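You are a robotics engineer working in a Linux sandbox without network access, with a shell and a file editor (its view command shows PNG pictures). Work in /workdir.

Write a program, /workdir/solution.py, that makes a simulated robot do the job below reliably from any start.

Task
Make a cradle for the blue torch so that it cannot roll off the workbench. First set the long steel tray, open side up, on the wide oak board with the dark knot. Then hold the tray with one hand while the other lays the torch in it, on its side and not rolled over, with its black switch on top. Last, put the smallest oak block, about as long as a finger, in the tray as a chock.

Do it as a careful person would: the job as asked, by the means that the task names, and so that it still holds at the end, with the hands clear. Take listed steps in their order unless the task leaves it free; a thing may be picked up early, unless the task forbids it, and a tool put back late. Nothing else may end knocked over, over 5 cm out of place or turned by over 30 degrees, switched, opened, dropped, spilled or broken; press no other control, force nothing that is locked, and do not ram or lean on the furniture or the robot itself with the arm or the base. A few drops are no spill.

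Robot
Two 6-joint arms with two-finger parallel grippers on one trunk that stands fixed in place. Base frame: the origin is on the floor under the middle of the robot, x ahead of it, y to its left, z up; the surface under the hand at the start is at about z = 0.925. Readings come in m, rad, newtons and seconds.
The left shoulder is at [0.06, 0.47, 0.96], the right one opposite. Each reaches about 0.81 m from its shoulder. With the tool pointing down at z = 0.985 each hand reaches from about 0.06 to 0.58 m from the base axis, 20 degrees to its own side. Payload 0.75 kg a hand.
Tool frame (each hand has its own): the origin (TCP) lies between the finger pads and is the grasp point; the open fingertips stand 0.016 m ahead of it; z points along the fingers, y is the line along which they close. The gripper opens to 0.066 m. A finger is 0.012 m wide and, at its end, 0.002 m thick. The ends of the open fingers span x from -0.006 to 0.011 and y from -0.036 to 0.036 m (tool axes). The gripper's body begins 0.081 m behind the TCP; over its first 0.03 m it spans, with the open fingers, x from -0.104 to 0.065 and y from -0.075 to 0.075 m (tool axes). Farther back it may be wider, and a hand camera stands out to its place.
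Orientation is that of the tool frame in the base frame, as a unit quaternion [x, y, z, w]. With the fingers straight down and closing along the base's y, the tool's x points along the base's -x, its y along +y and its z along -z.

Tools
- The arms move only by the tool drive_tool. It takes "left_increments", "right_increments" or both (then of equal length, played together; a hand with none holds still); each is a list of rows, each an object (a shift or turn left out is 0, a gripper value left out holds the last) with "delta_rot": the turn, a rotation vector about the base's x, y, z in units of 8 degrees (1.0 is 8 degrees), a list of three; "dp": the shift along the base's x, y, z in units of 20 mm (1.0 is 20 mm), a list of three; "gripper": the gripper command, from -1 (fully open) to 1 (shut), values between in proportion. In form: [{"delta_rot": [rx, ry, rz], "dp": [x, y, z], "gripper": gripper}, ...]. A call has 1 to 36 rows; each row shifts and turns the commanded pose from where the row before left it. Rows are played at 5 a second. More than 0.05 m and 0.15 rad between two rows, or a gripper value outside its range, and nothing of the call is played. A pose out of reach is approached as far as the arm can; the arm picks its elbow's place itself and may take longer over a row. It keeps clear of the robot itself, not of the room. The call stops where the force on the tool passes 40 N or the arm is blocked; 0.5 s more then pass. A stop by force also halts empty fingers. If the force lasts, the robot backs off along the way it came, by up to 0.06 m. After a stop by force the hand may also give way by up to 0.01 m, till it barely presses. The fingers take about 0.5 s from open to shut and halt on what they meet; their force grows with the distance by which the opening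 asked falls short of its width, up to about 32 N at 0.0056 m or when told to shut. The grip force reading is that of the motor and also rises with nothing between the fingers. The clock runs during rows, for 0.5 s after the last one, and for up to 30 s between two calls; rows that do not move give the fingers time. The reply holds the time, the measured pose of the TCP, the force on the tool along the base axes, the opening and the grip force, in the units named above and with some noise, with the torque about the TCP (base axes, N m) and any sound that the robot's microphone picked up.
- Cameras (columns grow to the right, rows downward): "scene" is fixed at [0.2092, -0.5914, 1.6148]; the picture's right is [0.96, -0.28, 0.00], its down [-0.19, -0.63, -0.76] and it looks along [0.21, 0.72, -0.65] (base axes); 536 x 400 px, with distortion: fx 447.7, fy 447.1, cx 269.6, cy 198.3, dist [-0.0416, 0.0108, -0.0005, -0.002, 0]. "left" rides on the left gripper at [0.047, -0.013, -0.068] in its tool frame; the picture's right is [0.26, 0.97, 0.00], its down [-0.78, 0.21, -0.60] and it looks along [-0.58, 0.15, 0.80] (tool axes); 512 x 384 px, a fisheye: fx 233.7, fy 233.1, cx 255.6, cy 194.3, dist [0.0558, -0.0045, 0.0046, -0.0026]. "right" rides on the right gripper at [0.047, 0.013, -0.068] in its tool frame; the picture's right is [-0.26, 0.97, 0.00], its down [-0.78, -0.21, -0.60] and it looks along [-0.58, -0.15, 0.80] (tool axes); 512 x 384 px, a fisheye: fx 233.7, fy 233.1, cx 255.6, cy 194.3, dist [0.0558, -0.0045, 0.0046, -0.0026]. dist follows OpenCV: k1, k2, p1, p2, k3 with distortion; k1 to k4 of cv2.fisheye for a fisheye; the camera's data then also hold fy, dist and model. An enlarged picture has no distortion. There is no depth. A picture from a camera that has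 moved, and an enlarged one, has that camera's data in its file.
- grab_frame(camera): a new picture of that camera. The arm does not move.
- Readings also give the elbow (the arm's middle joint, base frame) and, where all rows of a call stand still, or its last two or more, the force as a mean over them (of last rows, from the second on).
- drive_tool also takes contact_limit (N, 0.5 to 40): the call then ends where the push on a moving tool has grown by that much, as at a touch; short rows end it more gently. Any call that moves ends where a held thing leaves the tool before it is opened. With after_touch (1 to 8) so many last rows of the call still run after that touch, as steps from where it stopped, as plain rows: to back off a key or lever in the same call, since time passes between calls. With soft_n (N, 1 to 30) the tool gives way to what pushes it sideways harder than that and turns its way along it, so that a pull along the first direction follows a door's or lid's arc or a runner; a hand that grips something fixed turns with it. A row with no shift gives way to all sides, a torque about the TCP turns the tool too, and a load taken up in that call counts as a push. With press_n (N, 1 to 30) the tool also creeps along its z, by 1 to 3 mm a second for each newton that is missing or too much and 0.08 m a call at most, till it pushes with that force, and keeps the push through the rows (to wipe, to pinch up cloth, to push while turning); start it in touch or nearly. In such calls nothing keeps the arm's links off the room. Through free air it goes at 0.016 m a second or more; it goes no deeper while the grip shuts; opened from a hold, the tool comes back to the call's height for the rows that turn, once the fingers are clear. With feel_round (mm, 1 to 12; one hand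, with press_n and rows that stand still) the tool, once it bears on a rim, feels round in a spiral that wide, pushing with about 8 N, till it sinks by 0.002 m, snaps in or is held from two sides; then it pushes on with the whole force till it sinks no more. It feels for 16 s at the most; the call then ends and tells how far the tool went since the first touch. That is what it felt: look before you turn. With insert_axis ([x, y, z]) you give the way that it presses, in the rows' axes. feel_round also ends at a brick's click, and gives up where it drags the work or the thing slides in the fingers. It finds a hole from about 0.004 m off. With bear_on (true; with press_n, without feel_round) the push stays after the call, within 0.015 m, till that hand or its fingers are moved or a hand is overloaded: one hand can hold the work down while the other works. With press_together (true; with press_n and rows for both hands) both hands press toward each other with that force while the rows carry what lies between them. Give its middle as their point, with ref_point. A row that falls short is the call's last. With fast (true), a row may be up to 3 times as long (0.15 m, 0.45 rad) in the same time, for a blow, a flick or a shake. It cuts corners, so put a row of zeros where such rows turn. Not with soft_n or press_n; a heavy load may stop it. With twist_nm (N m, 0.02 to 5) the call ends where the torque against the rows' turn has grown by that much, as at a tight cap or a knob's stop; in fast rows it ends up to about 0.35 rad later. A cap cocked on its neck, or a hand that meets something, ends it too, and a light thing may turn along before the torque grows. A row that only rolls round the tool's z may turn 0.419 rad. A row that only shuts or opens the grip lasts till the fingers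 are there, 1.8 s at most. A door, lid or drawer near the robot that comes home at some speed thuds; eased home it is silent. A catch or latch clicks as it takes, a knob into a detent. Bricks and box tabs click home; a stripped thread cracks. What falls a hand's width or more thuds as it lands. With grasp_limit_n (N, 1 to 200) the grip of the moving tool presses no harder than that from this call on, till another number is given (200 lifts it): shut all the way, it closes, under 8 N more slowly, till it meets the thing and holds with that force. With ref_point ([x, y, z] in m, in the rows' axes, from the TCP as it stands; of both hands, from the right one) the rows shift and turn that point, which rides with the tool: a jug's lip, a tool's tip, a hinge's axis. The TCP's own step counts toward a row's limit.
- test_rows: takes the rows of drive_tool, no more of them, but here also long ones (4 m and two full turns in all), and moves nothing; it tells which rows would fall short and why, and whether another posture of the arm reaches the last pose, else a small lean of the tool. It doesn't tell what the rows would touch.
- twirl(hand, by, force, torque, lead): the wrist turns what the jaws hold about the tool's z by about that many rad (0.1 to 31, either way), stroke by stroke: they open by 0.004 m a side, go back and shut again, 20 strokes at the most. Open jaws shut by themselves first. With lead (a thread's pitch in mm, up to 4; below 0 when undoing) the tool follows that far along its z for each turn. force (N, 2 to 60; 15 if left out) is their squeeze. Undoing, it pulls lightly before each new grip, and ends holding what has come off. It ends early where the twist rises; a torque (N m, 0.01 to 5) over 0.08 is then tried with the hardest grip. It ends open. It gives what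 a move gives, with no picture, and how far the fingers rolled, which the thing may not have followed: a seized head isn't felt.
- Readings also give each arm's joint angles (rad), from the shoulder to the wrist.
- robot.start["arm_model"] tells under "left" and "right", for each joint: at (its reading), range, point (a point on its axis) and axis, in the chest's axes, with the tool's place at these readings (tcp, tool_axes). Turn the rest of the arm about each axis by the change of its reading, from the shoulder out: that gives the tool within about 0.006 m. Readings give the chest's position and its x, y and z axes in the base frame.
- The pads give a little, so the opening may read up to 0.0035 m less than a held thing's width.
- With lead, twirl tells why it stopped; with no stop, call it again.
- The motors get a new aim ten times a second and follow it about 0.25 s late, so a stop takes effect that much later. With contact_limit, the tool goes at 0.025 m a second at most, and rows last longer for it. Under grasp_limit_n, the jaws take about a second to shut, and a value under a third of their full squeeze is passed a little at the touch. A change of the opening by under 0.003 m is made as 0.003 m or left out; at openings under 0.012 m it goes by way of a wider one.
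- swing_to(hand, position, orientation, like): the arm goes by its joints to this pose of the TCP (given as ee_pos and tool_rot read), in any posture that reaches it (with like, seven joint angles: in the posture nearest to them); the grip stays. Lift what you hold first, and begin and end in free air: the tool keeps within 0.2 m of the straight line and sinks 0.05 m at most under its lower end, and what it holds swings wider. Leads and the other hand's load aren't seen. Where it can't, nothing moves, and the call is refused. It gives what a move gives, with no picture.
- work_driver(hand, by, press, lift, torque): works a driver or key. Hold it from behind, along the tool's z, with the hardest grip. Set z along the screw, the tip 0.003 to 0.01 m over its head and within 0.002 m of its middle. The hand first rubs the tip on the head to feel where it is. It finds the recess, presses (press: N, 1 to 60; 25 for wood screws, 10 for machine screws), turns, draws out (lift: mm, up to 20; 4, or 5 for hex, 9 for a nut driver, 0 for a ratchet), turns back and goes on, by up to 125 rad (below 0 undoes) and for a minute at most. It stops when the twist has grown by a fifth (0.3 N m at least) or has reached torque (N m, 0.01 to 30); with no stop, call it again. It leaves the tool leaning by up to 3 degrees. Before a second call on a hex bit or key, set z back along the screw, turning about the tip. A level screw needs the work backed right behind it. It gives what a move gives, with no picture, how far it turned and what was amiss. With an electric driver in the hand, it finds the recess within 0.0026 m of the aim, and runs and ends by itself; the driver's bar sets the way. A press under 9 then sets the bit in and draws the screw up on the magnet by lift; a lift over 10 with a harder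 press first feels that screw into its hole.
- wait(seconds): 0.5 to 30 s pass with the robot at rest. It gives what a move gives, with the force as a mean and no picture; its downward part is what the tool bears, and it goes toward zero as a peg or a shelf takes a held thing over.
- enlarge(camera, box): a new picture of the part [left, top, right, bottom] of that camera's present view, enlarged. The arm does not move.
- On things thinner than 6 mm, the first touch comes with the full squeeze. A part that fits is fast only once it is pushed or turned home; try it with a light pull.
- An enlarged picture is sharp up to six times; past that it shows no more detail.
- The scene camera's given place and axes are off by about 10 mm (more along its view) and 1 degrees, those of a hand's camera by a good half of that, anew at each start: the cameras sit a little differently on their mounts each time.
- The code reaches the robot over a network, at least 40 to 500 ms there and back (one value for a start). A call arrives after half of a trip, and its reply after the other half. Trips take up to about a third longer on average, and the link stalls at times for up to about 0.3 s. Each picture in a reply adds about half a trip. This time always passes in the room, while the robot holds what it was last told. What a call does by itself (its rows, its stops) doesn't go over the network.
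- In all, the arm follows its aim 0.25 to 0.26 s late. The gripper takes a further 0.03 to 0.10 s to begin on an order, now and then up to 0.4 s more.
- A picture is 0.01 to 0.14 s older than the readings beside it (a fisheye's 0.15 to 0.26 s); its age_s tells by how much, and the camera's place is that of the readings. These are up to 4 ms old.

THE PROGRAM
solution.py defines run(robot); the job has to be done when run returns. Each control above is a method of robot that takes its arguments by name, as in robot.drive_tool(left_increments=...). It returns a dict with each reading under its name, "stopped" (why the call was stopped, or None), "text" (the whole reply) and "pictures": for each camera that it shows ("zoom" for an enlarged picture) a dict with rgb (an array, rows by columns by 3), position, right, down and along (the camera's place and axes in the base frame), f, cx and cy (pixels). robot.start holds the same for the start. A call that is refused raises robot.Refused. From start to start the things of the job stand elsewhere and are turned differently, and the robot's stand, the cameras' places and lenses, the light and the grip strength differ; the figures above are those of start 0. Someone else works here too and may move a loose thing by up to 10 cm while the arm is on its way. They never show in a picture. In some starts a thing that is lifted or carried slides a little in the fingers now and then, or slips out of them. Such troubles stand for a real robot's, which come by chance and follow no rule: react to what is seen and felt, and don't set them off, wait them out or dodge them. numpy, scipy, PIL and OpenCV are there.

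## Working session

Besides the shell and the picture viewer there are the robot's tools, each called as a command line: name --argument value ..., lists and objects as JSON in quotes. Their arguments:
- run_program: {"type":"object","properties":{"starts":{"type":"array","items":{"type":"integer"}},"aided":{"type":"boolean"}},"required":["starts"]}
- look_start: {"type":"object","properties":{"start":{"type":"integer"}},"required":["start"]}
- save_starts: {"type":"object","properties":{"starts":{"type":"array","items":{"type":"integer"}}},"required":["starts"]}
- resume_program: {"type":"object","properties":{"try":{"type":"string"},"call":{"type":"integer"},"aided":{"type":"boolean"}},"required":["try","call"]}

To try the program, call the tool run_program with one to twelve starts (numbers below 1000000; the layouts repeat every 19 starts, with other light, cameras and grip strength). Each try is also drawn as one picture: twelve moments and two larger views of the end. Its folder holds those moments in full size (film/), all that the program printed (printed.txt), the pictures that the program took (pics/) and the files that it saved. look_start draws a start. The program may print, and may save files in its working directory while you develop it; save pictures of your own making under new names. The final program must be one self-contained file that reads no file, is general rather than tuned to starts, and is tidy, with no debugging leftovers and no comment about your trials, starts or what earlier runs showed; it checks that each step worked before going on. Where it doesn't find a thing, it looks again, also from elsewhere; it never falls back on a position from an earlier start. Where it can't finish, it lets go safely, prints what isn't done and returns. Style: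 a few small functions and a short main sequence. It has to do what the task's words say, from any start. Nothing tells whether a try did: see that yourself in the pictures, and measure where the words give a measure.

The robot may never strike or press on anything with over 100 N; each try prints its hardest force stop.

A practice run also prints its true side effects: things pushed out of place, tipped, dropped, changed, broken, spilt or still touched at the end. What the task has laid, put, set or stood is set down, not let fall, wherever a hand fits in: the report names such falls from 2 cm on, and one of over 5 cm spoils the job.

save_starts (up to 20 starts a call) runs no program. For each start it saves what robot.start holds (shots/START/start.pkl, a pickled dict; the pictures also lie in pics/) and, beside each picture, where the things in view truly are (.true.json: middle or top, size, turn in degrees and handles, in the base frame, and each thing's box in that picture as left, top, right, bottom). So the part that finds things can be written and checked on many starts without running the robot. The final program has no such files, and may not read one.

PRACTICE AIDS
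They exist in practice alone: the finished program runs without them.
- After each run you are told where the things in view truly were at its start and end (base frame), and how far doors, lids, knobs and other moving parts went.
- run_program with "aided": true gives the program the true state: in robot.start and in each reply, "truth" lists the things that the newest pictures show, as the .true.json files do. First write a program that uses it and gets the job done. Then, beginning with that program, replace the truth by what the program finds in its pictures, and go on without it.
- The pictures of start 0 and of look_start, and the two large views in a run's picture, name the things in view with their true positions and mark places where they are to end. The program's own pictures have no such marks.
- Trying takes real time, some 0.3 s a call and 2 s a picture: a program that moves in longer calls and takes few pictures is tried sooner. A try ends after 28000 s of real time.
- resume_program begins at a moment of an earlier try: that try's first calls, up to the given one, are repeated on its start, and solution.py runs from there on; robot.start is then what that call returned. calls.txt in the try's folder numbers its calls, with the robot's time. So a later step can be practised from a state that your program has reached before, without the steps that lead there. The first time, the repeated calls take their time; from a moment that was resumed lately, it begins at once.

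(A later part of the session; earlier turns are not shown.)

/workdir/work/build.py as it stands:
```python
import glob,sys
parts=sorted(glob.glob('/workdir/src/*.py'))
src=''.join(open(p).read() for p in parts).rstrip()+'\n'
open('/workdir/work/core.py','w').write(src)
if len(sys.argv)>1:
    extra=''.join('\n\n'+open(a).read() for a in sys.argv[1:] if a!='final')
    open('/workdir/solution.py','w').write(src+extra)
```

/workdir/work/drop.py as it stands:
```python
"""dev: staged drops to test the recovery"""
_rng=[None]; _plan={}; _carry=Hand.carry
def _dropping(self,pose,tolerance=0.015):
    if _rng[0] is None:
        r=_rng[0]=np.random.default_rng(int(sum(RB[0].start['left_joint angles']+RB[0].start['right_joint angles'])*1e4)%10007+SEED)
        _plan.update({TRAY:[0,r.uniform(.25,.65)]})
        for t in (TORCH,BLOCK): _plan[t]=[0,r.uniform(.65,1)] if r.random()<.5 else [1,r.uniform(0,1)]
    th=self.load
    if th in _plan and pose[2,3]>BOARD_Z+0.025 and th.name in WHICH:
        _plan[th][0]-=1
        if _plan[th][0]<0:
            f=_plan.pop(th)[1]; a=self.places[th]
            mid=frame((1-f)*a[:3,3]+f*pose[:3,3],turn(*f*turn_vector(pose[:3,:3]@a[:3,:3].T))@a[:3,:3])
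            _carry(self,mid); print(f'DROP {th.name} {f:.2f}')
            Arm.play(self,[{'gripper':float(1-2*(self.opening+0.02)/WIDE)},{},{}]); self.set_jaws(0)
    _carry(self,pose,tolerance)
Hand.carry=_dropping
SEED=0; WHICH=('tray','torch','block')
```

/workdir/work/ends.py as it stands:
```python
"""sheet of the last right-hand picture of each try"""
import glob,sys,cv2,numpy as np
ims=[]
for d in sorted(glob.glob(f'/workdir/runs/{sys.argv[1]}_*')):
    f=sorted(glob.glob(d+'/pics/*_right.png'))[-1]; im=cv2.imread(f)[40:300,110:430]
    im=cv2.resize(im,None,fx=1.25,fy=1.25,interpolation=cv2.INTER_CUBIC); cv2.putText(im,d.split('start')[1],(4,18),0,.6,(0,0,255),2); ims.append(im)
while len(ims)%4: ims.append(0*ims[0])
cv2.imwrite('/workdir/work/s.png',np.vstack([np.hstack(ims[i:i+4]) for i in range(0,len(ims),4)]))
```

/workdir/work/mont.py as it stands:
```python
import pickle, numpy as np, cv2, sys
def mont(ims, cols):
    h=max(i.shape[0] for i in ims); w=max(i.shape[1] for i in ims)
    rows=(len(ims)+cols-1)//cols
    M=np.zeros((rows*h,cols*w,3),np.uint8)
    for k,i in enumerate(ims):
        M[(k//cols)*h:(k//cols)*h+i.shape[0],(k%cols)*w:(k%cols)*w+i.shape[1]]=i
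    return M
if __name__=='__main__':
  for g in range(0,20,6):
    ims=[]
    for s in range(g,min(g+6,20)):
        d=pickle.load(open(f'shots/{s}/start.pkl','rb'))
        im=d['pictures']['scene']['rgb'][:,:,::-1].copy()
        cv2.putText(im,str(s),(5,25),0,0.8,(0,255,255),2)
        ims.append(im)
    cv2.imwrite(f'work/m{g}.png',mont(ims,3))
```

View /workdir/work/s.png

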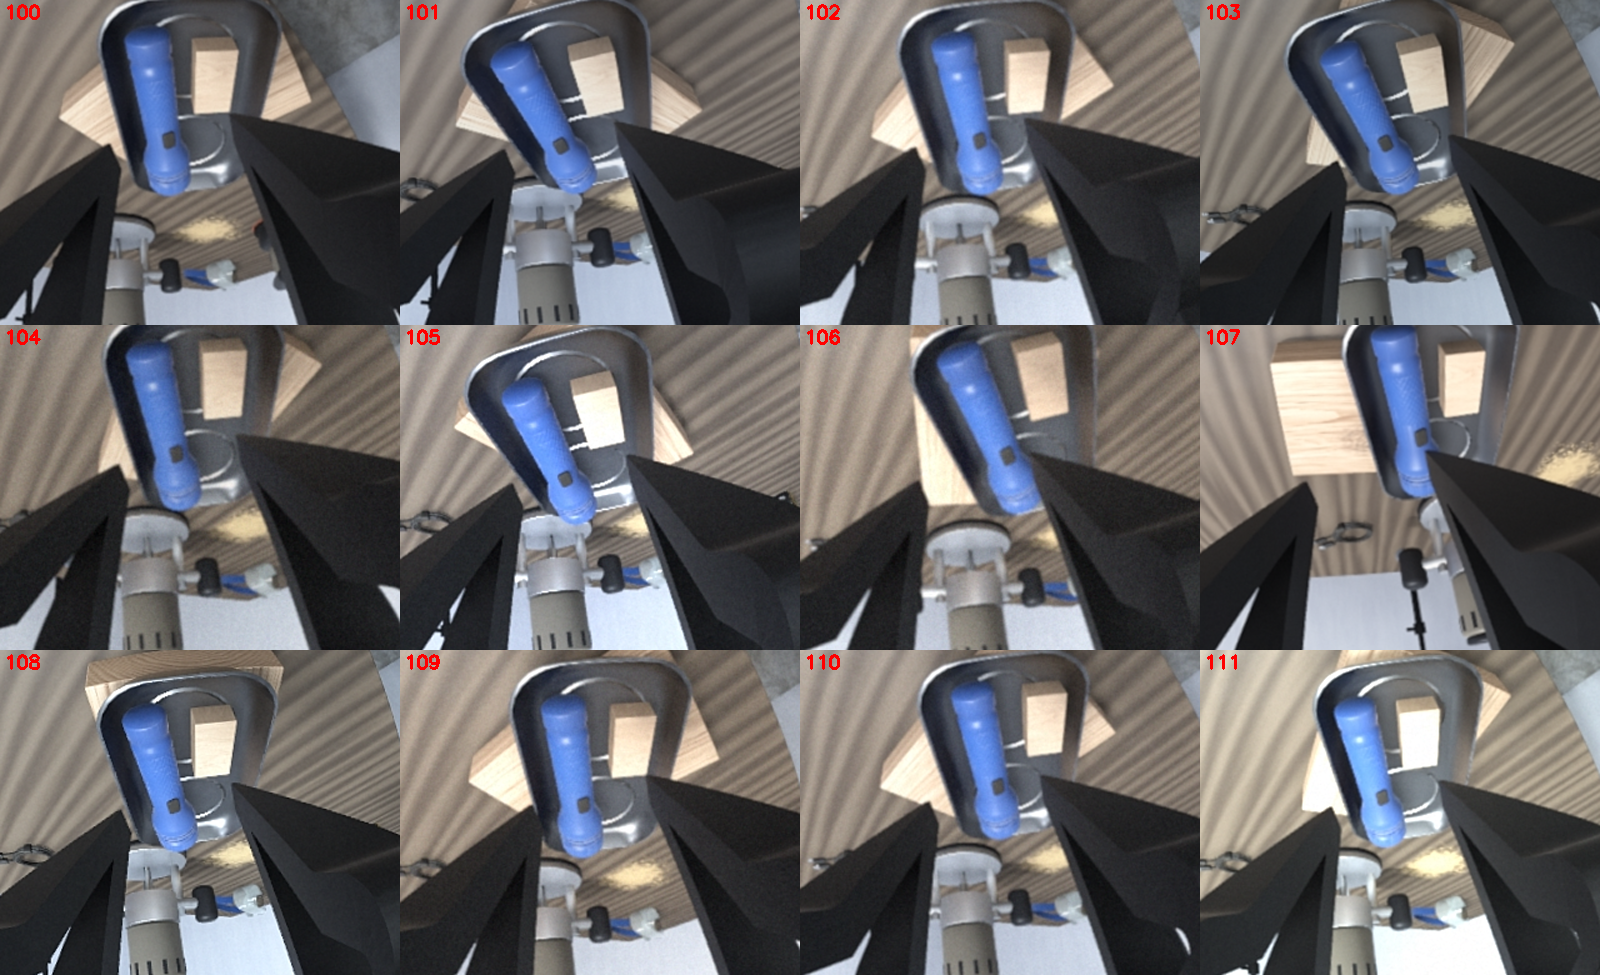

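View /workdir/runs/036_start106/film.png

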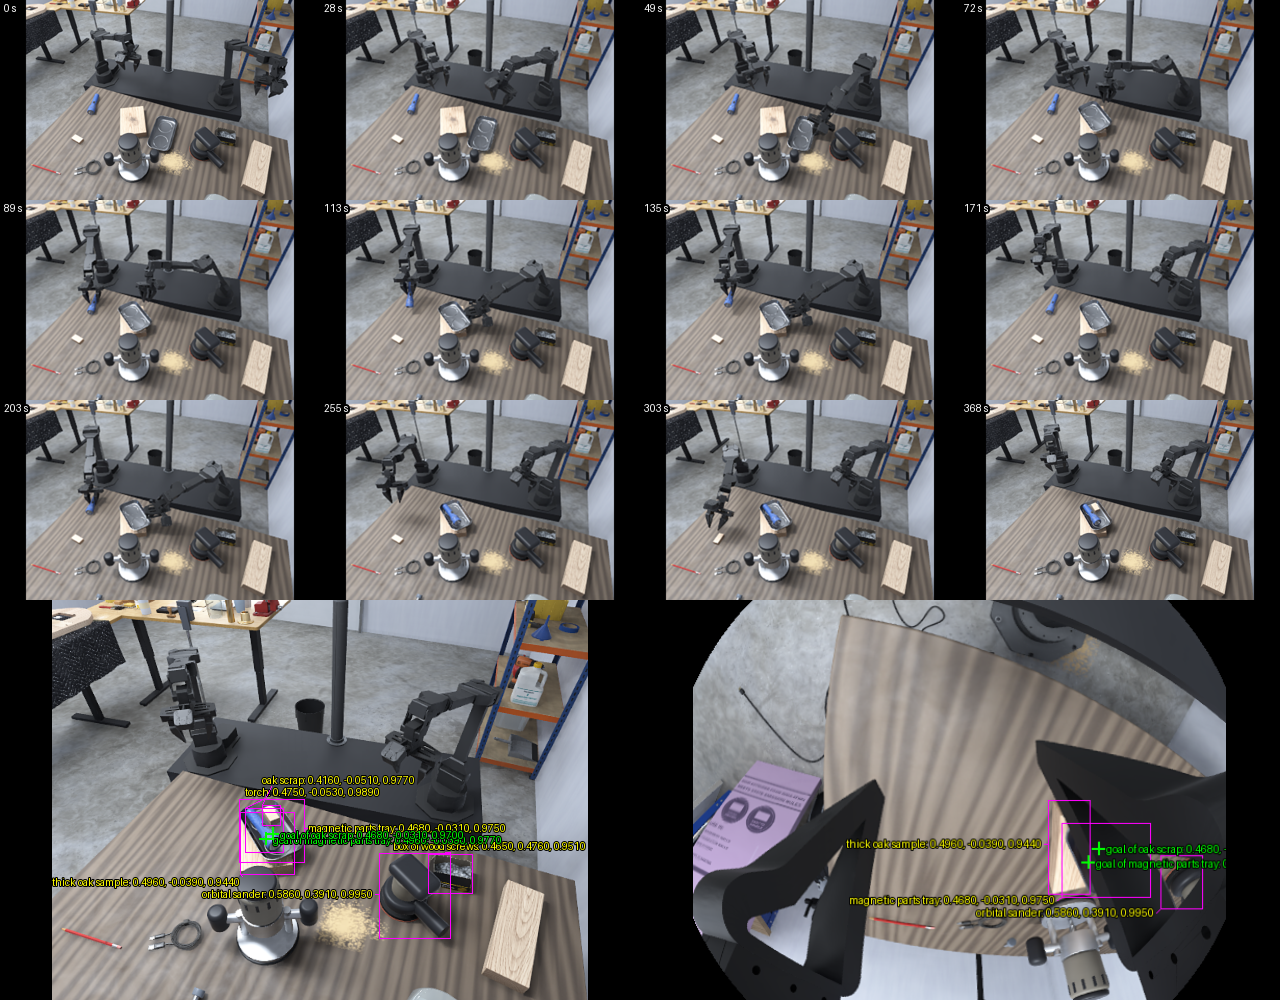

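```bash
cd /workdir && for s in 100 104 106 109; do echo "== $s"; grep -E "grab_frame" runs/036_start$s/calls.txt | awk '{printf "%s@%s ",$1,$2}'; echo; ls runs/036_start$s/pics/*.png | xargs -n1 basename | tr '\n' ' '; echo; grep -v -E "drive_tool$|grab_frame$" runs/036_start$s/calls.txt | head; done; cat work/sheet.py
```

```text
== 100
2@8.5 3@10.1 5@12.8 7@17.2 10@24.3 11@26.2 14@30.5 16@33.2 17@35.9 20@42.2 22@44.8 32@61.4 42@74.4 44@79.8 47@87.0 49@89.5 56@98.9 59@102.7 70@124.8 86@152.2 88@159.8 91@166.0 93@168.6 109@196.2 111@203.4 114@209.5 116@212.3 124@225.5 136@244.5 139@250.1 141@252.9 150@269.8 160@284.9 
000_left.png 000_right.png 000_scene.png 003_left.png 004_left.png 006_left.png 009_left.png 013_right.png 014_right.png 018_right.png 020_left.png 021_right.png 026_left.png 028_left.png 041_right.png 053_right.png 056_right.png 060_right.png 062_right.png 071_left.png 074_left.png 089_right.png 108_right.png 111_right.png 114_right.png 117_right.png 135_right.png 138_right.png 141_right.png 143_right.png 152_right.png 166_right.png 169_right.png 171_right.png 182_right.png 193_right.png 
== 104
2@9.3 3@10.9 5@14.6 7@18.6 9@24.6 10@26.7 12@30.2 14@33.5 15@36.4 18@43.4 20@46.6 37@78.5 39@84.6 42@92.2 44@95.2 54@113.0 60@122.8 62@128.6 66@137.2 68@139.9 76@151.8 78@155.0 88@175.0 100@198.4 102@205.1 105@213.1 107@216.4 118@237.8 130@257.6 
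000_left.png 000_right.png 000_scene.png 003_left.png 004_left.png 007_left.png 009_left.png 012_right.png 013_right.png 016_right.png 018_left.png 019_right.png 024_left.png 026_left.png 049_left.png 052_right.png 056_left.png 058_left.png 071_right.png 079_right.png 081_right.png 086_right.png 088_right.png 098_left.png 100_left.png 112_right.png 126_right.png 129_right.png 132_right.png 135_right.png 147_right.png 161_right.png 
== 106
2@8.8 3@10.7 4@12.2 6@16.5 8@22.1 9@23.5 10@25.0 12@28.0 13@30.3 16@38.9 18@41.5 28@58.1 38@72.2 40@77.6 44@84.1 46@86.6 53@96.5 56@100.3 68@124.0 91@166.4 93@171.6 97@178.5 99@180.8 107@193.8 109@196.4 123@220.1 140@247.9 142@255.2 145@262.1 147@264.9 163@287.3 175@307.7 178@312.9 182@317.6 193@339.5 205@357.8 
000_left.png 000_right.png 000_scene.png 003_left.png 004_left.png 005_left.png 008_left.png 011_right.png 012_right.png 013_right.png 016_left.png 017_right.png 021_left.png 023_left.png 036_right.png 049_right.png 052_right.png 057_right.png 059_right.png 068_left.png 071_left.png 087_right.png 115_right.png 118_right.png 122_right.png 125_right.png 134_left.png 136_left.png 152_right.png 171_right.png 174_right.png 177_right.png 179_right.png 197_right.png 210_right.png 213_right.png 217_right.png 230_right.png 243_right.png 
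== 109
2@5.4 3@7.1 4@9.0 6@13.7 8@19.7 9@21.6 10@23.6 11@25.0 12@27.3 15@33.7 17@36.8 26@53.2 34@65.9 36@70.7 40@80.3 42@82.9 53@104.7 55@109.0 58@117.6 61@121.6 69@135.0 72@139.2 81@157.9 98@186.2 100@192.7 103@200.7 105@203.8 112@216.6 126@241.9 129@248.2 131@251.4 139@267.7 148@282.7 
000_left.png 000_right.png 000_scene.png 003_left.png 004_left.png 005_left.png 008_left.png 011_right.png 012_right.png 013_right.png 014_left.png 016_right.png 020_left.png 022_left.png 034_right.png 044_right.png 046_right.png 051_right.png 054_right.png 069_right.png 071_right.png 075_right.png 078_right.png 088_left.png 091_left.png 103_right.png 122_right.png 125_right.png 129_right.png 131_right.png 139_right.png 155_right.png 158_right.png 161_right.png 170_right.png 180_right.png 
import sys, cv2, numpy as np, os
sys.path.insert(0,'/workdir/work')
from mont import mont
out=sys.argv[1]; cols=int(sys.argv[2]); sc=float(os.environ.get('SC',1))
ims=[]
for f in sys.argv[3:]:
    im=cv2.imread(f)
    if sc!=1: im=cv2.resize(im,None,fx=sc,fy=sc,interpolation=cv2.INTER_AREA if sc<1 else cv2.INTER_CUBIC)
    cv2.putText(im,os.path.basename(f)[:-4],(5,18),0,0.55,(0,255,255),1)
    ims.append(im)
cv2.imwrite(out,mont(ims,cols))
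```

```bash
cd /workdir && P=runs/036_start106/pics; python3 work/sheet.py work/s.png 3 $P/059_right.png $P/071_left.png $P/087_right.png $P/125_right.png $P/136_left.png $P/152_right.png; sed -n 56,95p runs/036_start106/calls.txt | awk '{printf "%s@%s ",$1,$2}'
```

```text
56@100.3 57@102.7 58@103.9 59@105.0 60@106.2 61@107.9 62@110.5 63@113.0 64@116.8 65@119.2 66@120.8 67@123.9 68@124.0 69@126.0 70@127.3 71@128.7 72@130.0 73@131.4 74@135.3 75@137.5 76@138.8 77@140.2 78@141.5 79@143.8 80@146.6 81@148.1 82@150.3 83@151.8 84@153.0 85@154.9 86@156.3 87@157.6 88@161.6 89@163.1 90@166.3 91@166.4 92@171.5 93@171.6 94@175.4 95@176.7 
```

View /workdir/work/s.png

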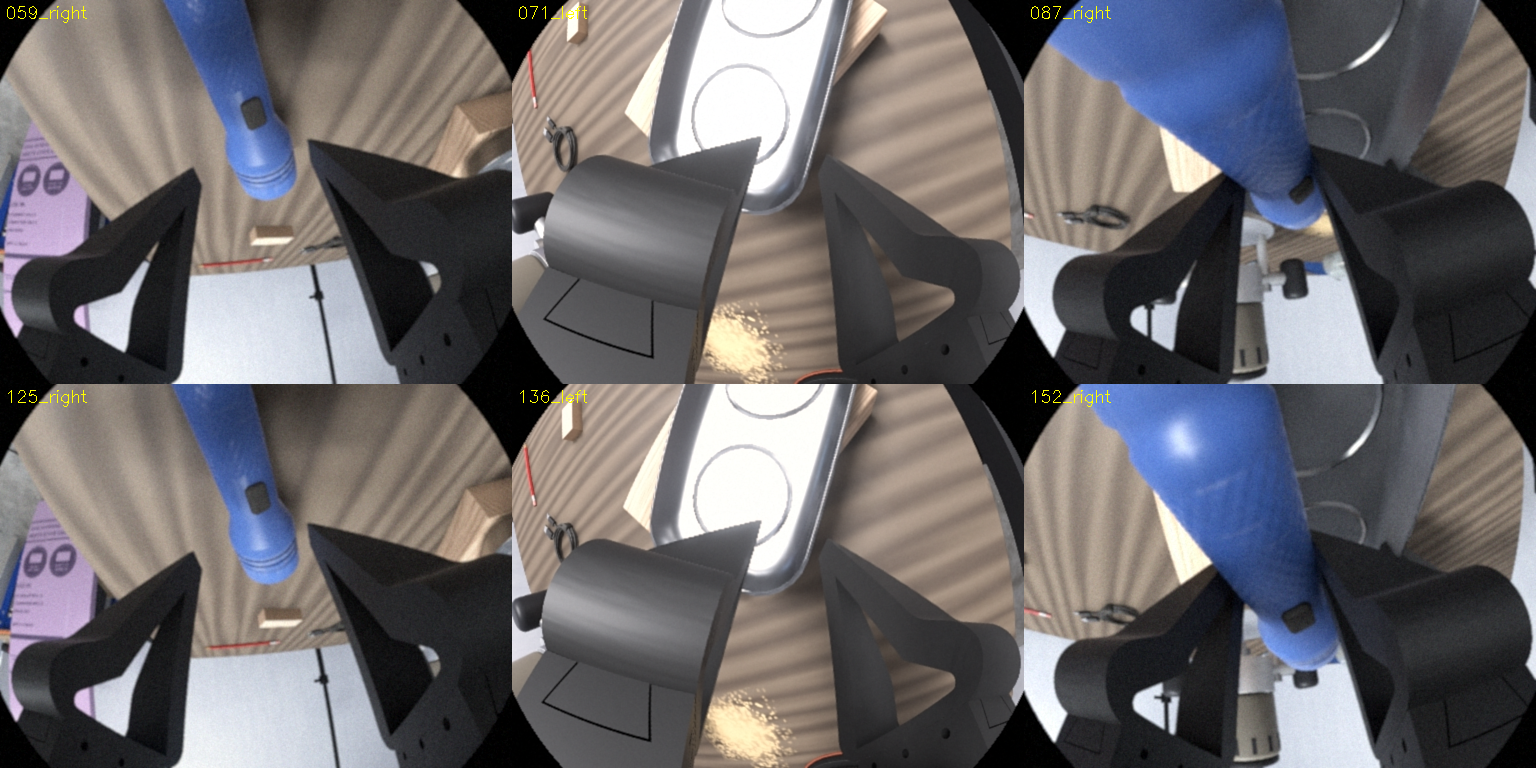

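```bash
cd /workdir && P=runs/036_start100/pics; Q=runs/036_start104/pics; R=runs/036_start109/pics; SC=0.65 python3 work/sheet.py work/s.png 4 $P/138_right.png $P/141_right.png $P/143_right.png $P/166_right.png $P/060_right.png $P/062_right.png $P/089_right.png $P/108_right.png $Q/026_left.png $Q/049_left.png $Q/052_right.png $Q/058_left.png $R/046_right.png $R/051_right.png $R/054_right.png $R/071_right.png
```

```text
(no output)
```

View /workdir/work/s.png

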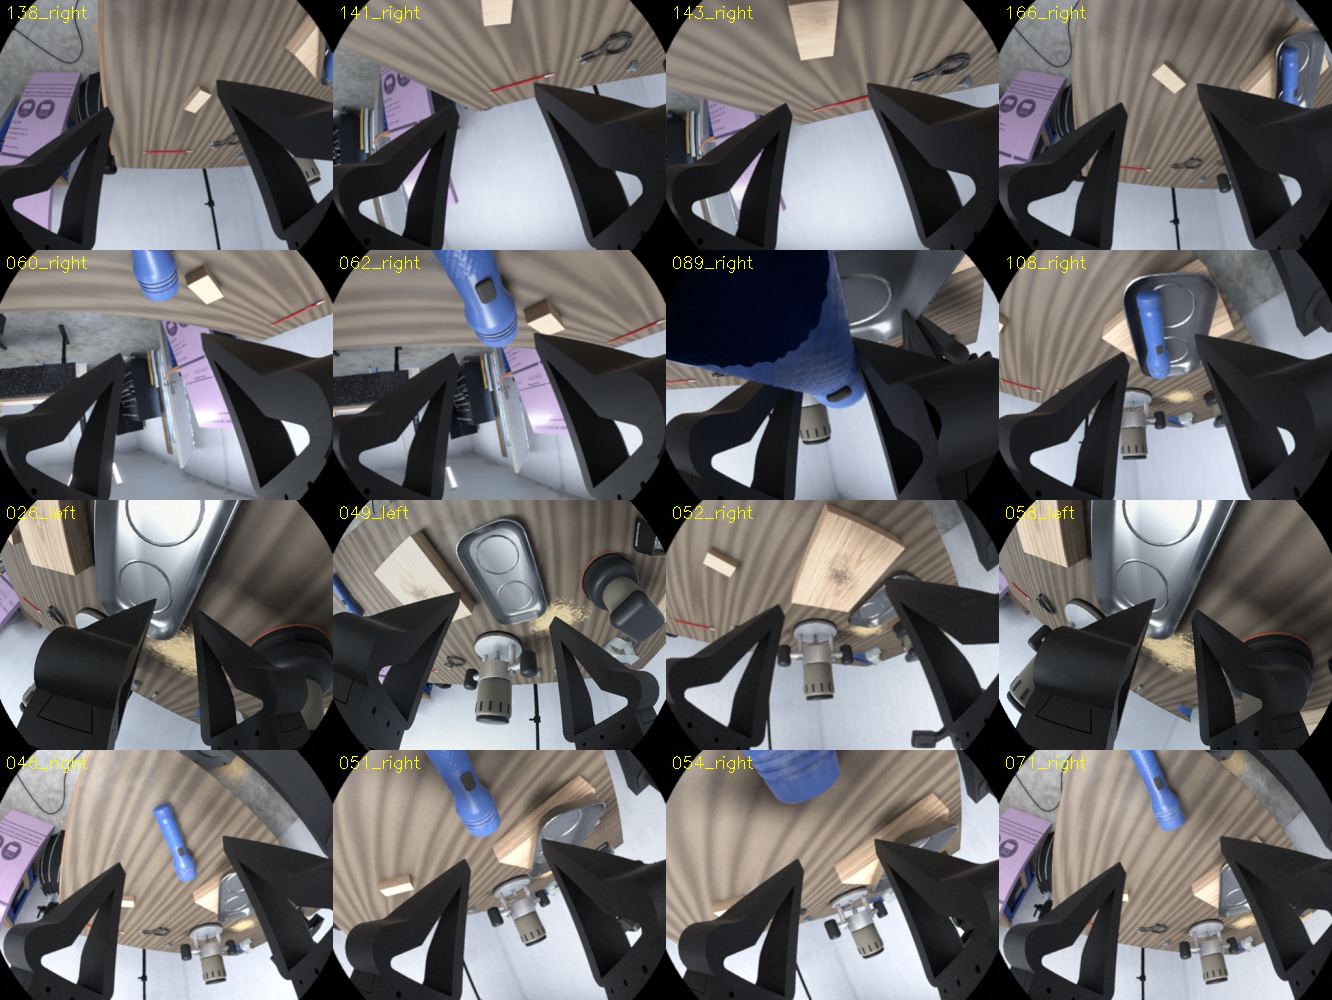

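```bash
cd /workdir
sed -i 's/^SEED=0/SEED=3/' work/drop.py && python3 work/build.py work/dbg.py work/trace.py work/drop.py
```

```text
(no output)
```

run_program --starts '[19,20,21,22,26,30,31,34]' --aided true

```text
start 19: the program ran to its end; ended at 616 s after 324 calls; force stops 0; side effects: none; picture: runs/037_start19/film.png
truly, at the start (base frame, m): magnetic parts tray middle [0.521, 0.148, 0.937], turned -90.0 degrees; thick oak sample middle [0.477, -0.034, 0.944], turned -94.0 degrees; torch middle [0.374, -0.212, 0.947], turned -150.0 degrees; magnet tray top [0.521, 0.148, 0.929], turned -90.0 degrees; oak scrap middle [0.556, -0.22, 0.935], turned -77.0 degrees; box of wood screws middle [0.465, 0.476, 0.951], turned -90.0 degrees; long oak offcut middle [0.593, 0.633, 0.944], turned -104.0 degrees; orbital sander middle [0.586, 0.391, 0.995], turned 50.0 degrees
truly, at the end (base frame, m): magnetic parts tray middle [0.489, -0.006, 0.975], turned -41.0 degrees; thick oak sample middle [0.477, -0.034, 0.944], turned -94.0 degrees; torch middle [0.507, -0.026, 0.989], turned 51.0 degrees; magnet tray top [0.489, -0.006, 0.967], turned -41.0 degrees; oak scrap middle [0.453, -0.023, 0.977], turned -131.0 degrees; box of wood screws middle [0.465, 0.476, 0.951], turned -90.0 degrees; orbital sander middle [0.586, 0.391, 0.995], turned 50.0 degrees
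DROP tray 0.65 |  tray slipped out of the fingers. | DROP torch 0.68 |  torch slipped out of the fingers. | [116] regrip | [145] regrip | [168] regrip | [191] regrip | DROP block 0.69 |  block slipped out of the fingers.
calls 324 clock 616.1 real 804

start 20: the program ran to its end; ended at 1227 s after 547 calls; force stops 0; side effects: scrap on the floor; picture: runs/037_start20/film.png
truly, at the start (base frame, m): magnetic parts tray middle [0.571, 0.298, 0.937], turned -90.0 degrees; thick oak sample middle [0.51, 0.068, 0.944], turned 94.0 degrees; torch middle [0.436, -0.185, 0.947], turned 120.0 degrees; magnet tray top [0.571, 0.298, 0.929], turned -90.0 degrees; oak scrap middle [0.606, -0.176, 0.935], turned 106.0 degrees
truly, at the end (base frame, m): magnetic parts tray middle [0.497, 0.062, 0.975], turned -50.0 degrees; thick oak sample middle [0.51, 0.068, 0.944], turned 94.0 degrees; torch middle [0.507, 0.045, 0.989], turned 43.0 degrees; magnet tray top [0.497, 0.062, 0.967], turned -50.0 degrees; oak scrap middle [0.401, -0.089, 0.01], turned 40.0 degrees; orbital sander middle [0.636, 0.541, 0.995], turned 50.0 degrees; box of wood screws middle [0.515, 0.626, 0.951], turned -90.0 degrees
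out of reach, appro |    SHORT 500 ['right hand out of reach, appro |    SHORT 501 ['right hand out of reach, appro |    SHORT 502 ['right hand out of reach, appro |  right hand was held up. | [514] regrip |    SHORT 515 ['right hand out of reach, appro |    SHORT 516 ['right hand out of reach, appro |    SHORT 517 ['right hand out of reach, appro |    SHORT 518 ['right hand out of reach, appro |  right hand was held up. | [531] regrip |    SHORT 532 ['right hand out of reach, appro |    SHORT 533 ['right hand out of reach, appro |    SHORT 534 ['right hand out of reach, appro |    SHORT 535 ['right hand out of reach, appro |  right hand was held up. | Not done: the block is not in the tray.
calls 547 clock 1227.3 real 1594

start 21: the program ran to its end; ended at 516 s after 285 calls; force stops 0; side effects: none; picture: runs/037_start21/film.png
truly, at the start (base frame, m): magnetic parts tray middle [0.521, 0.148, 0.937], turned -90.0 degrees; thick oak sample middle [0.419, -0.037, 0.944], turned 3.0 degrees; torch middle [0.365, -0.317, 0.947], turned -20.0 degrees; magnet tray top [0.521, 0.148, 0.929], turned -90.0 degrees; oak scrap middle [0.584, -0.166, 0.935], turned -144.0 degrees; box of wood screws middle [0.465, 0.476, 0.951], turned -90.0 degrees; long oak offcut middle [0.593, 0.633, 0.944], turned -104.0 degrees; orbital sander middle [0.586, 0.391, 0.995], turned 50.0 degrees
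truly, at the end (base frame, m): magnetic parts tray middle [0.415, -0.026, 0.975], turned -39.0 degrees; thick oak sample middle [0.419, -0.044, 0.944], turned 1.0 degrees; torch middle [0.429, -0.046, 0.989], turned 52.0 degrees; magnet tray top [0.415, -0.026, 0.967], turned -39.0 degrees; oak scrap middle [0.37, -0.046, 0.977], turned -129.0 degrees; box of wood screws middle [0.465, 0.476, 0.951], turned -90.0 degrees; orbital sander middle [0.586, 0.391, 0.995], turned 50.0 degrees
DROP tray 0.38 |  tray slipped out of the fingers. |  torch is not where it was. | [89] regrip  | DROP torch 0.91 |  torch slipped out of the fingers. | [151] regrip | DROP block 0.76 |  block slipped out of the fingers.
calls 285 clock 515.5 real 663

start 22: the program ran to its end; ended at 571 s after 295 calls; force stops 0; side effects: none; picture: runs/037_start22/film.png
truly, at the start (base frame, m): magnetic parts tray middle [0.521, 0.248, 0.937], turned -90.0 degrees; thick oak sample middle [0.485, 0.065, 0.944], turned 90.0 degrees; torch middle [0.378, -0.247, 0.947], turned 25.0 degrees; magnet tray top [0.521, 0.248, 0.929], turned -90.0 degrees; oak scrap middle [0.469, -0.101, 0.935], turned 61.0 degrees; orbital sander middle [0.586, 0.491, 0.995], turned 50.0 degrees
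truly, at the end (base frame, m): magnetic parts tray middle [0.489, 0.08, 0.975], turned -39.0 degrees; thick oak sample middle [0.485, 0.066, 0.944], turned 90.0 degrees; torch middle [0.493, 0.064, 0.989], turned 62.0 degrees; magnet tray top [0.489, 0.08, 0.967], turned -39.0 degrees; oak scrap middle [0.437, 0.068, 0.977], turned 51.0 degrees; orbital sander middle [0.586, 0.491, 0.995], turned 50.0 degrees; box of wood screws middle [0.465, 0.576, 0.951], turned -90.0 degrees
DROP tray 0.43 |  tray slipped out of the fingers. | DROP torch 0.67 |  torch slipped out of the fingers. | [111] regrip | [138] regrip | [167] regrip | DROP block 0.21 |  block slipped out of the fingers.
calls 295 clock 571.1 real 750

start 26: the program ran to its end; ended at 417 s after 238 calls; force stops 0; side effects: none; picture: runs/037_start26/film.png
truly, at the start (base frame, m): magnetic parts tray middle [0.521, 0.248, 0.937], turned -90.0 degrees; thick oak sample middle [0.484, 0.036, 0.944], turned -99.0 degrees; torch middle [0.349, -0.125, 0.947], turned 12.0 degrees; magnet tray top [0.521, 0.248, 0.929], turned -90.0 degrees; oak scrap middle [0.522, -0.174, 0.935], turned -168.0 degrees; orbital sander middle [0.586, 0.491, 0.995], turned 50.0 degrees
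truly, at the end (base frame, m): magnetic parts tray middle [0.485, 0.039, 0.975], turned -50.0 degrees; thick oak sample middle [0.484, 0.036, 0.944], turned -99.0 degrees; torch middle [0.488, 0.018, 0.989], turned 43.0 degrees; magnet tray top [0.485, 0.039, 0.967], turned -50.0 degrees; oak scrap middle [0.432, 0.03, 0.977], turned 40.0 degrees; orbital sander middle [0.586, 0.491, 0.995], turned 50.0 degrees; box of wood screws middle [0.465, 0.576, 0.951], turned -90.0 degrees
DROP tray 0.63 |  tray slipped out of the fingers. | DROP torch 0.64 |  torch slipped out of the fingers. | [105] regrip | DROP block 0.92 |  block slipped out of the fingers.
calls 238 clock 417.2 real 556

start 30: the program ran to its end; ended at 492 s after 254 calls; force stops 0; side effects: none; picture: runs/037_start30/film.png
truly, at the start (base frame, m): magnetic parts tray middle [0.521, 0.148, 0.937], turned -90.0 degrees; thick oak sample middle [0.496, -0.039, 0.944], turned 114.0 degrees; torch middle [0.421, -0.333, 0.947], turned 16.0 degrees; magnet tray top [0.521, 0.148, 0.929], turned -90.0 degrees; oak scrap middle [0.684, -0.283, 0.935], turned 77.0 degrees; orbital sander middle [0.586, 0.391, 0.995], turned 50.0 degrees
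truly, at the end (base frame, m): magnetic parts tray middle [0.481, -0.037, 0.975], turned -45.0 degrees; thick oak sample middle [0.496, -0.039, 0.944], turned 114.0 degrees; torch middle [0.496, -0.054, 0.989], turned 46.0 degrees; magnet tray top [0.481, -0.037, 0.967], turned -45.0 degrees; oak scrap middle [0.44, -0.047, 0.977], turned 46.0 degrees; box of wood screws middle [0.465, 0.476, 0.951], turned -90.0 degrees; orbital sander middle [0.586, 0.391, 0.995], turned 50.0 degrees
DROP tray 0.48 |  tray slipped out of the fingers. | DROP torch 0.89 |  torch slipped out of the fingers. | [106] regrip | [171] regrip | DROP block 0.63 |  block slipped out of the fingers.
calls 254 clock 491.7 real 693

start 31: the program ran to its end; ended at 1147 s after 617 calls; force stops 0; side effects: none; picture: runs/037_start31/film.png
truly, at the start (base frame, m): magnetic parts tray middle [0.521, 0.148, 0.937], turned -90.0 degrees; thick oak sample middle [0.524, -0.069, 0.944], turned -5.0 degrees; torch middle [0.346, -0.213, 0.947], turned 25.0 degrees; magnet tray top [0.521, 0.148, 0.929], turned -90.0 degrees; oak scrap middle [0.513, -0.299, 0.935], turned 46.0 degrees; box of wood screws middle [0.465, 0.476, 0.951], turned -90.0 degrees; long oak offcut middle [0.593, 0.633, 0.944], turned -104.0 degrees; orbital sander middle [0.586, 0.391, 0.995], turned 50.0 degrees
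truly, at the end (base frame, m): magnetic parts tray middle [0.509, -0.037, 0.975], turned -81.0 degrees; thick oak sample middle [0.524, -0.069, 0.944], turned -5.0 degrees; torch middle [0.501, -0.056, 0.989], turned 12.0 degrees; magnet tray top [0.509, -0.037, 0.967], turned -81.0 degrees; oak scrap middle [0.513, -0.299, 0.935], turned 46.0 degrees; box of wood screws middle [0.465, 0.476, 0.951], turned -90.0 degrees; orbital sander middle [0.586, 0.391, 0.995], turned 50.0 degrees
ght hand out of reach, appro |  right hand met something on its way down. |  right hand met something on its way down. |  right hand met something on its way down. |  right hand met something on its way down. |  right hand met something on its way down. |  right hand met something on its way down. |  right hand met something on its way down. |  right hand met something on its way down. |  right hand met something on its way down. |  right hand met something on its way down. |  right hand met something on its way down. |  right hand met something on its way down. |  right hand met something on its way down. |  right hand met something on its way down. | Not done: the block is not in the tray.
calls 617 clock 1146.8 real 1274

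start 34: the program ran to its end; ended at 463 s after 264 calls; force stops 0; side effects: none; picture: runs/037_start34/film.png
truly, at the start (base frame, m): magnetic parts tray middle [0.521, 0.148, 0.937], turned -90.0 degrees; thick oak sample middle [0.47, -0.051, 0.944], turned 80.0 degrees; torch middle [0.463, -0.306, 0.947], turned 76.0 degrees; magnet tray top [0.521, 0.148, 0.929], turned -90.0 degrees; oak scrap middle [0.669, -0.192, 0.935], turned -37.0 degrees; box of wood screws middle [0.465, 0.476, 0.951], turned -90.0 degrees; long oak offcut middle [0.592, 0.633, 0.944], turned -104.0 degrees; orbital sander middle [0.586, 0.391, 0.995], turned 50.0 degrees
truly, at the end (base frame, m): magnetic parts tray middle [0.462, -0.04, 0.975], turned -49.0 degrees; thick oak sample middle [0.469, -0.054, 0.944], turned 81.0 degrees; torch middle [0.474, -0.053, 0.989], turned 43.0 degrees; magnet tray top [0.462, -0.04, 0.967], turned -49.0 degrees; oak scrap middle [0.396, -0.054, 0.977], turned 41.0 degrees; box of wood screws middle [0.465, 0.476, 0.951], turned -90.0 degrees; orbital sander middle [0.586, 0.391, 0.995], turned 50.0 degrees
DROP tray 0.26 |  tray slipped out of the fingers. | DROP torch 0.21 |  torch slipped out of the fingers. | [114] regrip | [186] regrip | DROP block 0.82 |  block slipped out of the fingers. |  block is not where it was. |  block is not where it was.
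calls 264 clock 463.3 real 668
```

```bash
cd /workdir && grep -n -E "DROP|HOLD" runs/037_start31/trace.txt | head -12; awk '/HOLD 2 of 2/{f=1} f' runs/037_start31/trace.txt | head -42 | cut -c1-190
```

```text
15:DROP tray 0.37
18:[37] HOLD 0 of 0
26:[54] HOLD 0 of 0
39:[89] HOLD 1 of 1
56:[130] HOLD 1 of 1
68:DROP torch 0.91
73:[173] HOLD 1 of 1
108:[247] HOLD 2 of 2
119:[275] HOLD 2 of 2
130:[301] HOLD 2 of 2
141:[327] HOLD 2 of 2
152:[353] HOLD 2 of 2
[247] HOLD 2 of 2
[250] r find block (0.508,-0.288,z0.925 y46 r0 p-0) m0.70 s0.73 st0.3 T(0.513,-0.299,z0.925 y46 t0)
[250] plan block c0.5 x-10 hd-0 p35 r0
[254] r find block (0.505,-0.286,z0.925 y47 r0 p-0) m0.59 s1.00 st0.3 T(0.513,-0.299,z0.925 y46 t0)
[257] r find block (0.505,-0.286,z0.925 y47 r0 p-0) m0.86 s1.00 st0.0 T(0.513,-0.299,z0.925 y46 t0)
[262] TROUBLE sink the right hand met something on its way down
Trying again: the right hand met something on its way down.
[275] r find tray (0.498,-0.024,z0.963 y8 r0 p-0) m0.77 s0.88 st0.5 T(0.509,-0.037,z0.963 y9 t0)
[275] still board True
[275] r find torch (0.492,-0.044,z0.967 y12 r0 p-0) m0.92 s0.92 st0.1 T(0.501,-0.056,z0.967 y12 t0)
[275] roll 2
[275] HOLD 2 of 2
[278] r find block (0.507,-0.288,z0.925 y46 r0 p-0) m0.72 s0.72 st0.4 T(0.513,-0.299,z0.925 y46 t0)
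[278] plan block c0.5 x-10 hd-0 p35 r0
[282] r find block (0.505,-0.286,z0.925 y47 r0 p-0) m0.59 s1.00 st0.1 T(0.513,-0.299,z0.925 y46 t0)
[284] r find block (0.506,-0.285,z0.925 y46 r0 p-0) m0.86 s1.00 st0.1 T(0.513,-0.299,z0.925 y46 t0)
[288] TROUBLE sink the right hand met something on its way down
Trying again: the right hand met something on its way down.
[301] r find tray (0.498,-0.023,z0.963 y8 r0 p-0) m0.78 s0.87 st0.5 T(0.509,-0.037,z0.963 y9 t0)
[301] still board True
[301] r find torch (0.492,-0.043,z0.967 y12 r0 p-0) m0.92 s0.92 st0.1 T(0.501,-0.056,z0.967 y12 t0)
[301] roll 1
[301] HOLD 2 of 2
[304] r find block (0.507,-0.288,z0.925 y46 r0 p-0) m0.72 s0.72 st0.3 T(0.513,-0.299,z0.925 y46 t0)
[304] plan block c0.5 x-10 hd-0 p35 r0
[308] r find block (0.505,-0.285,z0.925 y47 r0 p-0) m0.56 s1.00 st0.1 T(0.513,-0.299,z0.925 y46 t0)
[310] r find block (0.506,-0.285,z0.925 y47 r0 p-0) m0.89 s1.00 st0.1 T(0.513,-0.299,z0.925 y46 t0)
[314] TROUBLE sink the right hand met something on its way down
Trying again: the right hand met something on its way down.
[327] r find tray (0.497,-0.023,z0.963 y8 r0 p-0) m0.76 s0.86 st0.6 T(0.509,-0.037,z0.963 y9 t0)
[327] still board True
[327] r find torch (0.492,-0.043,z0.967 y12 r0 p-0) m0.92 s0.92 st0.1 T(0.501,-0.056,z0.967 y12 t0)
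[327] roll 2
[327] HOLD 2 of 2
[330] r find block (0.506,-0.287,z0.925 y46 r0 p-0) m0.72 s0.72 st0.4 T(0.513,-0.299,z0.925 y46 t0)
[330] plan block c0.5 x-10 hd-0 p35 r0
[334] r find block (0.505,-0.285,z0.925 y46 r0 p-0) m0.58 s1.00 st0.2 T(0.513,-0.299,z0.925 y46 t0)
[336] r find block (0.505,-0.285,z0.925 y46 r0 p-0) m0.88 s1.00 st0.1 T(0.513,-0.299,z0.925 y46 t0)
[340] TROUBLE sink the right hand met something on its way down
Trying again: the right hand met something on its way down.
[353] r find tray (0.497,-0.022,z0.963 y8 r0 p-0) m0.79 s0.91 st0.6 T(0.509,-0.037,z0.963 y9 t0)
[353] still board True
```

```bash
cd /workdir && awk '/HOLD 2 of 2/{f=1} f' runs/037_start20/trace.txt | grep -v -E "SHORT|find (tray|torch)|roll|still" | head -44 | cut -c1-170
```

```text
[271] HOLD 2 of 2
[273] r find block (0.601,-0.184,z0.925 y-74 r0 p-0) m0.77 s0.77 st0.3 T(0.606,-0.176,z0.925 y106 t0)
[273] plan block c22.6 x13 hd180 p45 r0
[273] plan regrip x10 hd167 p32 r-10 -> x11 hd180 p32 r-10
[273] handy (0.460,-0.229,z0.925 y-29 r0 p-0)
[276] r find block (0.603,-0.182,z0.925 y-74 r0 p-0) m0.86 s0.97 st0.4 T(0.606,-0.176,z0.925 y106 t0)
[278] r find block (0.602,-0.182,z0.925 y-74 r0 p-0) m0.99 s0.99 st0.7 T(0.606,-0.176,z0.925 y106 t0)
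[283] r down [0.1 0.4 0.3]mm [ 0.2 -0.2  0.2]deg push 3 open 0.0478
[284] r clasp block 0.0291 rel [ 9.2 -5.9 26.7] x9 hd168 p32 r-10
[287] r aslant block (0.462,-0.228,z0.978 y-29 r5 p3)  m0.54 s0.95 st1.4 T(0.469,-0.223,z0.971 y151 t6)
[297] r down [ 0.5 -0.5  2.6]mm [ 0.5  0.  -0.6]deg push -3 open 0.0290
[301] r find block (0.459,-0.234,z0.925 y-30 r0 p-0) m0.73 s0.73 st0.4 T(0.465,-0.226,z0.925 y151 t0)
[301] plan block c0.5 x-12 hd-0 p40 r0
[304] r find block (0.461,-0.236,z0.925 y-31 r0 p-0) m0.54 s1.00 st0.1 T(0.465,-0.226,z0.925 y151 t0)
[306] r find block (0.464,-0.236,z0.925 y-30 r0 p-0) m0.91 s0.91 st0.4 T(0.465,-0.226,z0.925 y151 t0)
[310] r down [-0.  -0.8 -0.3]mm [ 0.   0.1 -0.2]deg push 0 open 0.0480
[311] r clasp block 0.0288 rel [-11.2  -0.8  23.6] x-11 hd-0 p40 r-0
DROP block 0.96
[315] TROUBLE play the block slipped out of the fingers
Trying again: the block slipped out of the fingers.
[323] HOLD 2 of 2
[325] r find block NO T(0.401,-0.089,z0.000 y40 t0)
[325] r aslant block (0.537,0.118,z0.958 y46 r-1 p22)  m0.81 s0.81 st1.7 T(0.401,-0.089,z0.000 y40 t0)
[325] plan block c139.6 x-13 hd-0 p45 r0
[327] r find block NO T(0.401,-0.089,z0.000 y40 t0)
[329] r find block NO T(0.401,-0.089,z0.000 y40 t0)
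[331] r find block NO T(0.401,-0.089,z0.000 y40 t0)
[331] HOLD 2 of 3
[334] r find block NO T(0.401,-0.089,z0.000 y40 t0)
[334] r aslant block (0.537,0.112,z0.977 y44 r-7 p4)  m0.55 s0.68 st1.9 T(0.401,-0.089,z0.000 y40 t0)
[334] plan block c65.5 x-13 hd-0 p45 r0
[336] r find block NO T(0.401,-0.089,z0.000 y40 t0)
[338] r find block NO T(0.401,-0.089,z0.000 y40 t0)
[340] r find block NO T(0.401,-0.089,z0.000 y40 t0)
[340] HOLD 2 of 3
[343] r find block NO T(0.401,-0.089,z0.000 y40 t0)
[343] r aslant block (0.603,-0.007,z0.985 y0 r10 p9)  m0.77 s0.77 st2.1 EDGE T(0.401,-0.089,z0.000 y40 t0)
[343] plan block c41.5 x-13 hd-0 p45 r0
[343] plan regrip x-15 hd25 p49 r9 -> x-17 hd0 p49 r9
[343] handy (0.540,-0.109,z0.925 y67 r0 p-0)
[346] r aslant block (0.618,-0.003,z0.997 y2 r22 p13) guess (0.603,-0.007,z0.985 y0 r10 p9) m0.71 s0.71 st2.5 EDGE T(0.401,-0.089,z0.000 y40 t0)
[348] r aslant block NO guess (0.618,-0.003,z0.997 y2 r22 p13)  T(0.401,-0.089,z0.000 y40 t0)
Trying again: the block is not where it was.
[356] HOLD 2 of 2
```

```bash
cd /workdir/work && cat seq.py | head -30; python3 seq.py 037_start31 255 263; python3 ev.py 037_start20 325 334 343
```

```text
"""seq.py run a b: commanded against read position for drive calls a..b"""
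from ev import *
log,E=load(sys.argv[1]); a,b=int(sys.argv[2]),int(sys.argv[3])
rd=lambda r,s:frame(r[s+'_ee_pos'],Rotation.from_quat(r[s+'_tool_rot']).as_matrix())
aim={s:rd(log[0][2],s) for s in('left','right')}; last=dict(aim)
for i,(n,k,r) in enumerate(log):
    if n!='drive_tool':
        if a<=i<=b: print(i,n,k)
        continue
    s='left' if 'left_increments' in k else 'right'; old=aim[s].copy(); g=None
    for row in k[s+'_increments']:
        aim[s]=frame(aim[s][:3,3]+np.array(row.get('dp',[0,0,0]))*.02,turn(*np.array(row.get('delta_rot',[0,0,0]))*8*DEG)@aim[s][:3,:3]); g=row.get('gripper',g)
    now=rd(r,s)
    if a<=i<=b: print(i,s[0],f"t{r['clock']:.1f} rows {len(k[s+'_increments'])} cmd {(aim[s]-old)[:3,3]*1000} went {(now-last[s])[:3,3]*1000} aim-read {gap(aim[s],now)} F {np.array(r[s+'_ft_force'])} z {now[2,3]:.3f} op {r[s+'_opening']:.4f}",'' if g is None else f'g{g:.2f}',r['stopped'] or '',[l for l in r['text'].split('\n') if 'out of reach' in l or 'sound' in l or 'heard' in l] or '')
    last[s]=now
    if r['stopped'] or 'out of reach' in r['text']: aim[s]=now
255 r t468.5 rows 6 cmd [ -0.6   3.9 -47.2] went [ -3.2   1.9 -32.5] aim-read [  0.5   3.7 -33.5]mm [-3.8 -0.3  1.3]deg F [4.1 0.4 7.5] z 1.020 op 0.0476   
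256 r t469.8 rows 3 cmd [  2.    2.9 -14.5] went [  1.9   2.8 -13.4] aim-read [  0.6   3.7 -34.6]mm [-4.   0.   1.2]deg F [3.2 0.5 7.9] z 1.007 op 0.0476   
257 grab_frame {'camera': 'right'}
258 r t472.7 rows 6 cmd [ -0.    0.1 -43.3] went [  0.5   2.1 -43.3] aim-read [  0.    1.8 -34.6]mm [-4.1  0.1  1. ]deg F [3.7 0.4 8.2] z 0.964 op 0.0476   
259 r t474.4 rows 4 cmd [ -1.2  -1.2 -11. ] went [ -1.9  -1.5 -13.7] aim-read [  0.8   2.1 -31.9]mm [-3.9 -0.1  1.1]deg F [-4.5 -0.5  3.4] z 0.950 op 0.0476   
260 r t475.6 rows 3 cmd [ 0.5  0.6 -4.2] went [ 0.3  1.  -2.5] aim-read [  1.    1.6 -33.6]mm [-3.9 -0.4  1.3]deg F [ 1.4 -0.1  5.7] z 0.947 op 0.0476   
261 r t476.7 rows 2 cmd [ 0.  0. -3.] went [-0.1  0.1 -2.6] aim-read [  1.1   1.5 -34. ]mm [-3.8 -0.5  1.2]deg F [3.2 1.2 7.1] z 0.945 op 0.0476   
262 r t478.1 rows 4 cmd [ 0.  0. 29.] went [-1.9 -0.6  9.5] aim-read [  3.    2.1 -14.5]mm [-3.5 -2.4  1.3]deg F [-2.5 -0.4 -9.8] z 0.954 op 0.0476   
263 r t479.6 rows 3 cmd [0. 0. 0.] went [0.5 0.2 0.9] aim-read [  2.5   1.9 -15.4]mm [-3.7 -2.3  1.2]deg F [ 3.   1.5 -6.9] z 0.955 op 0.0636 g-0.93  
```

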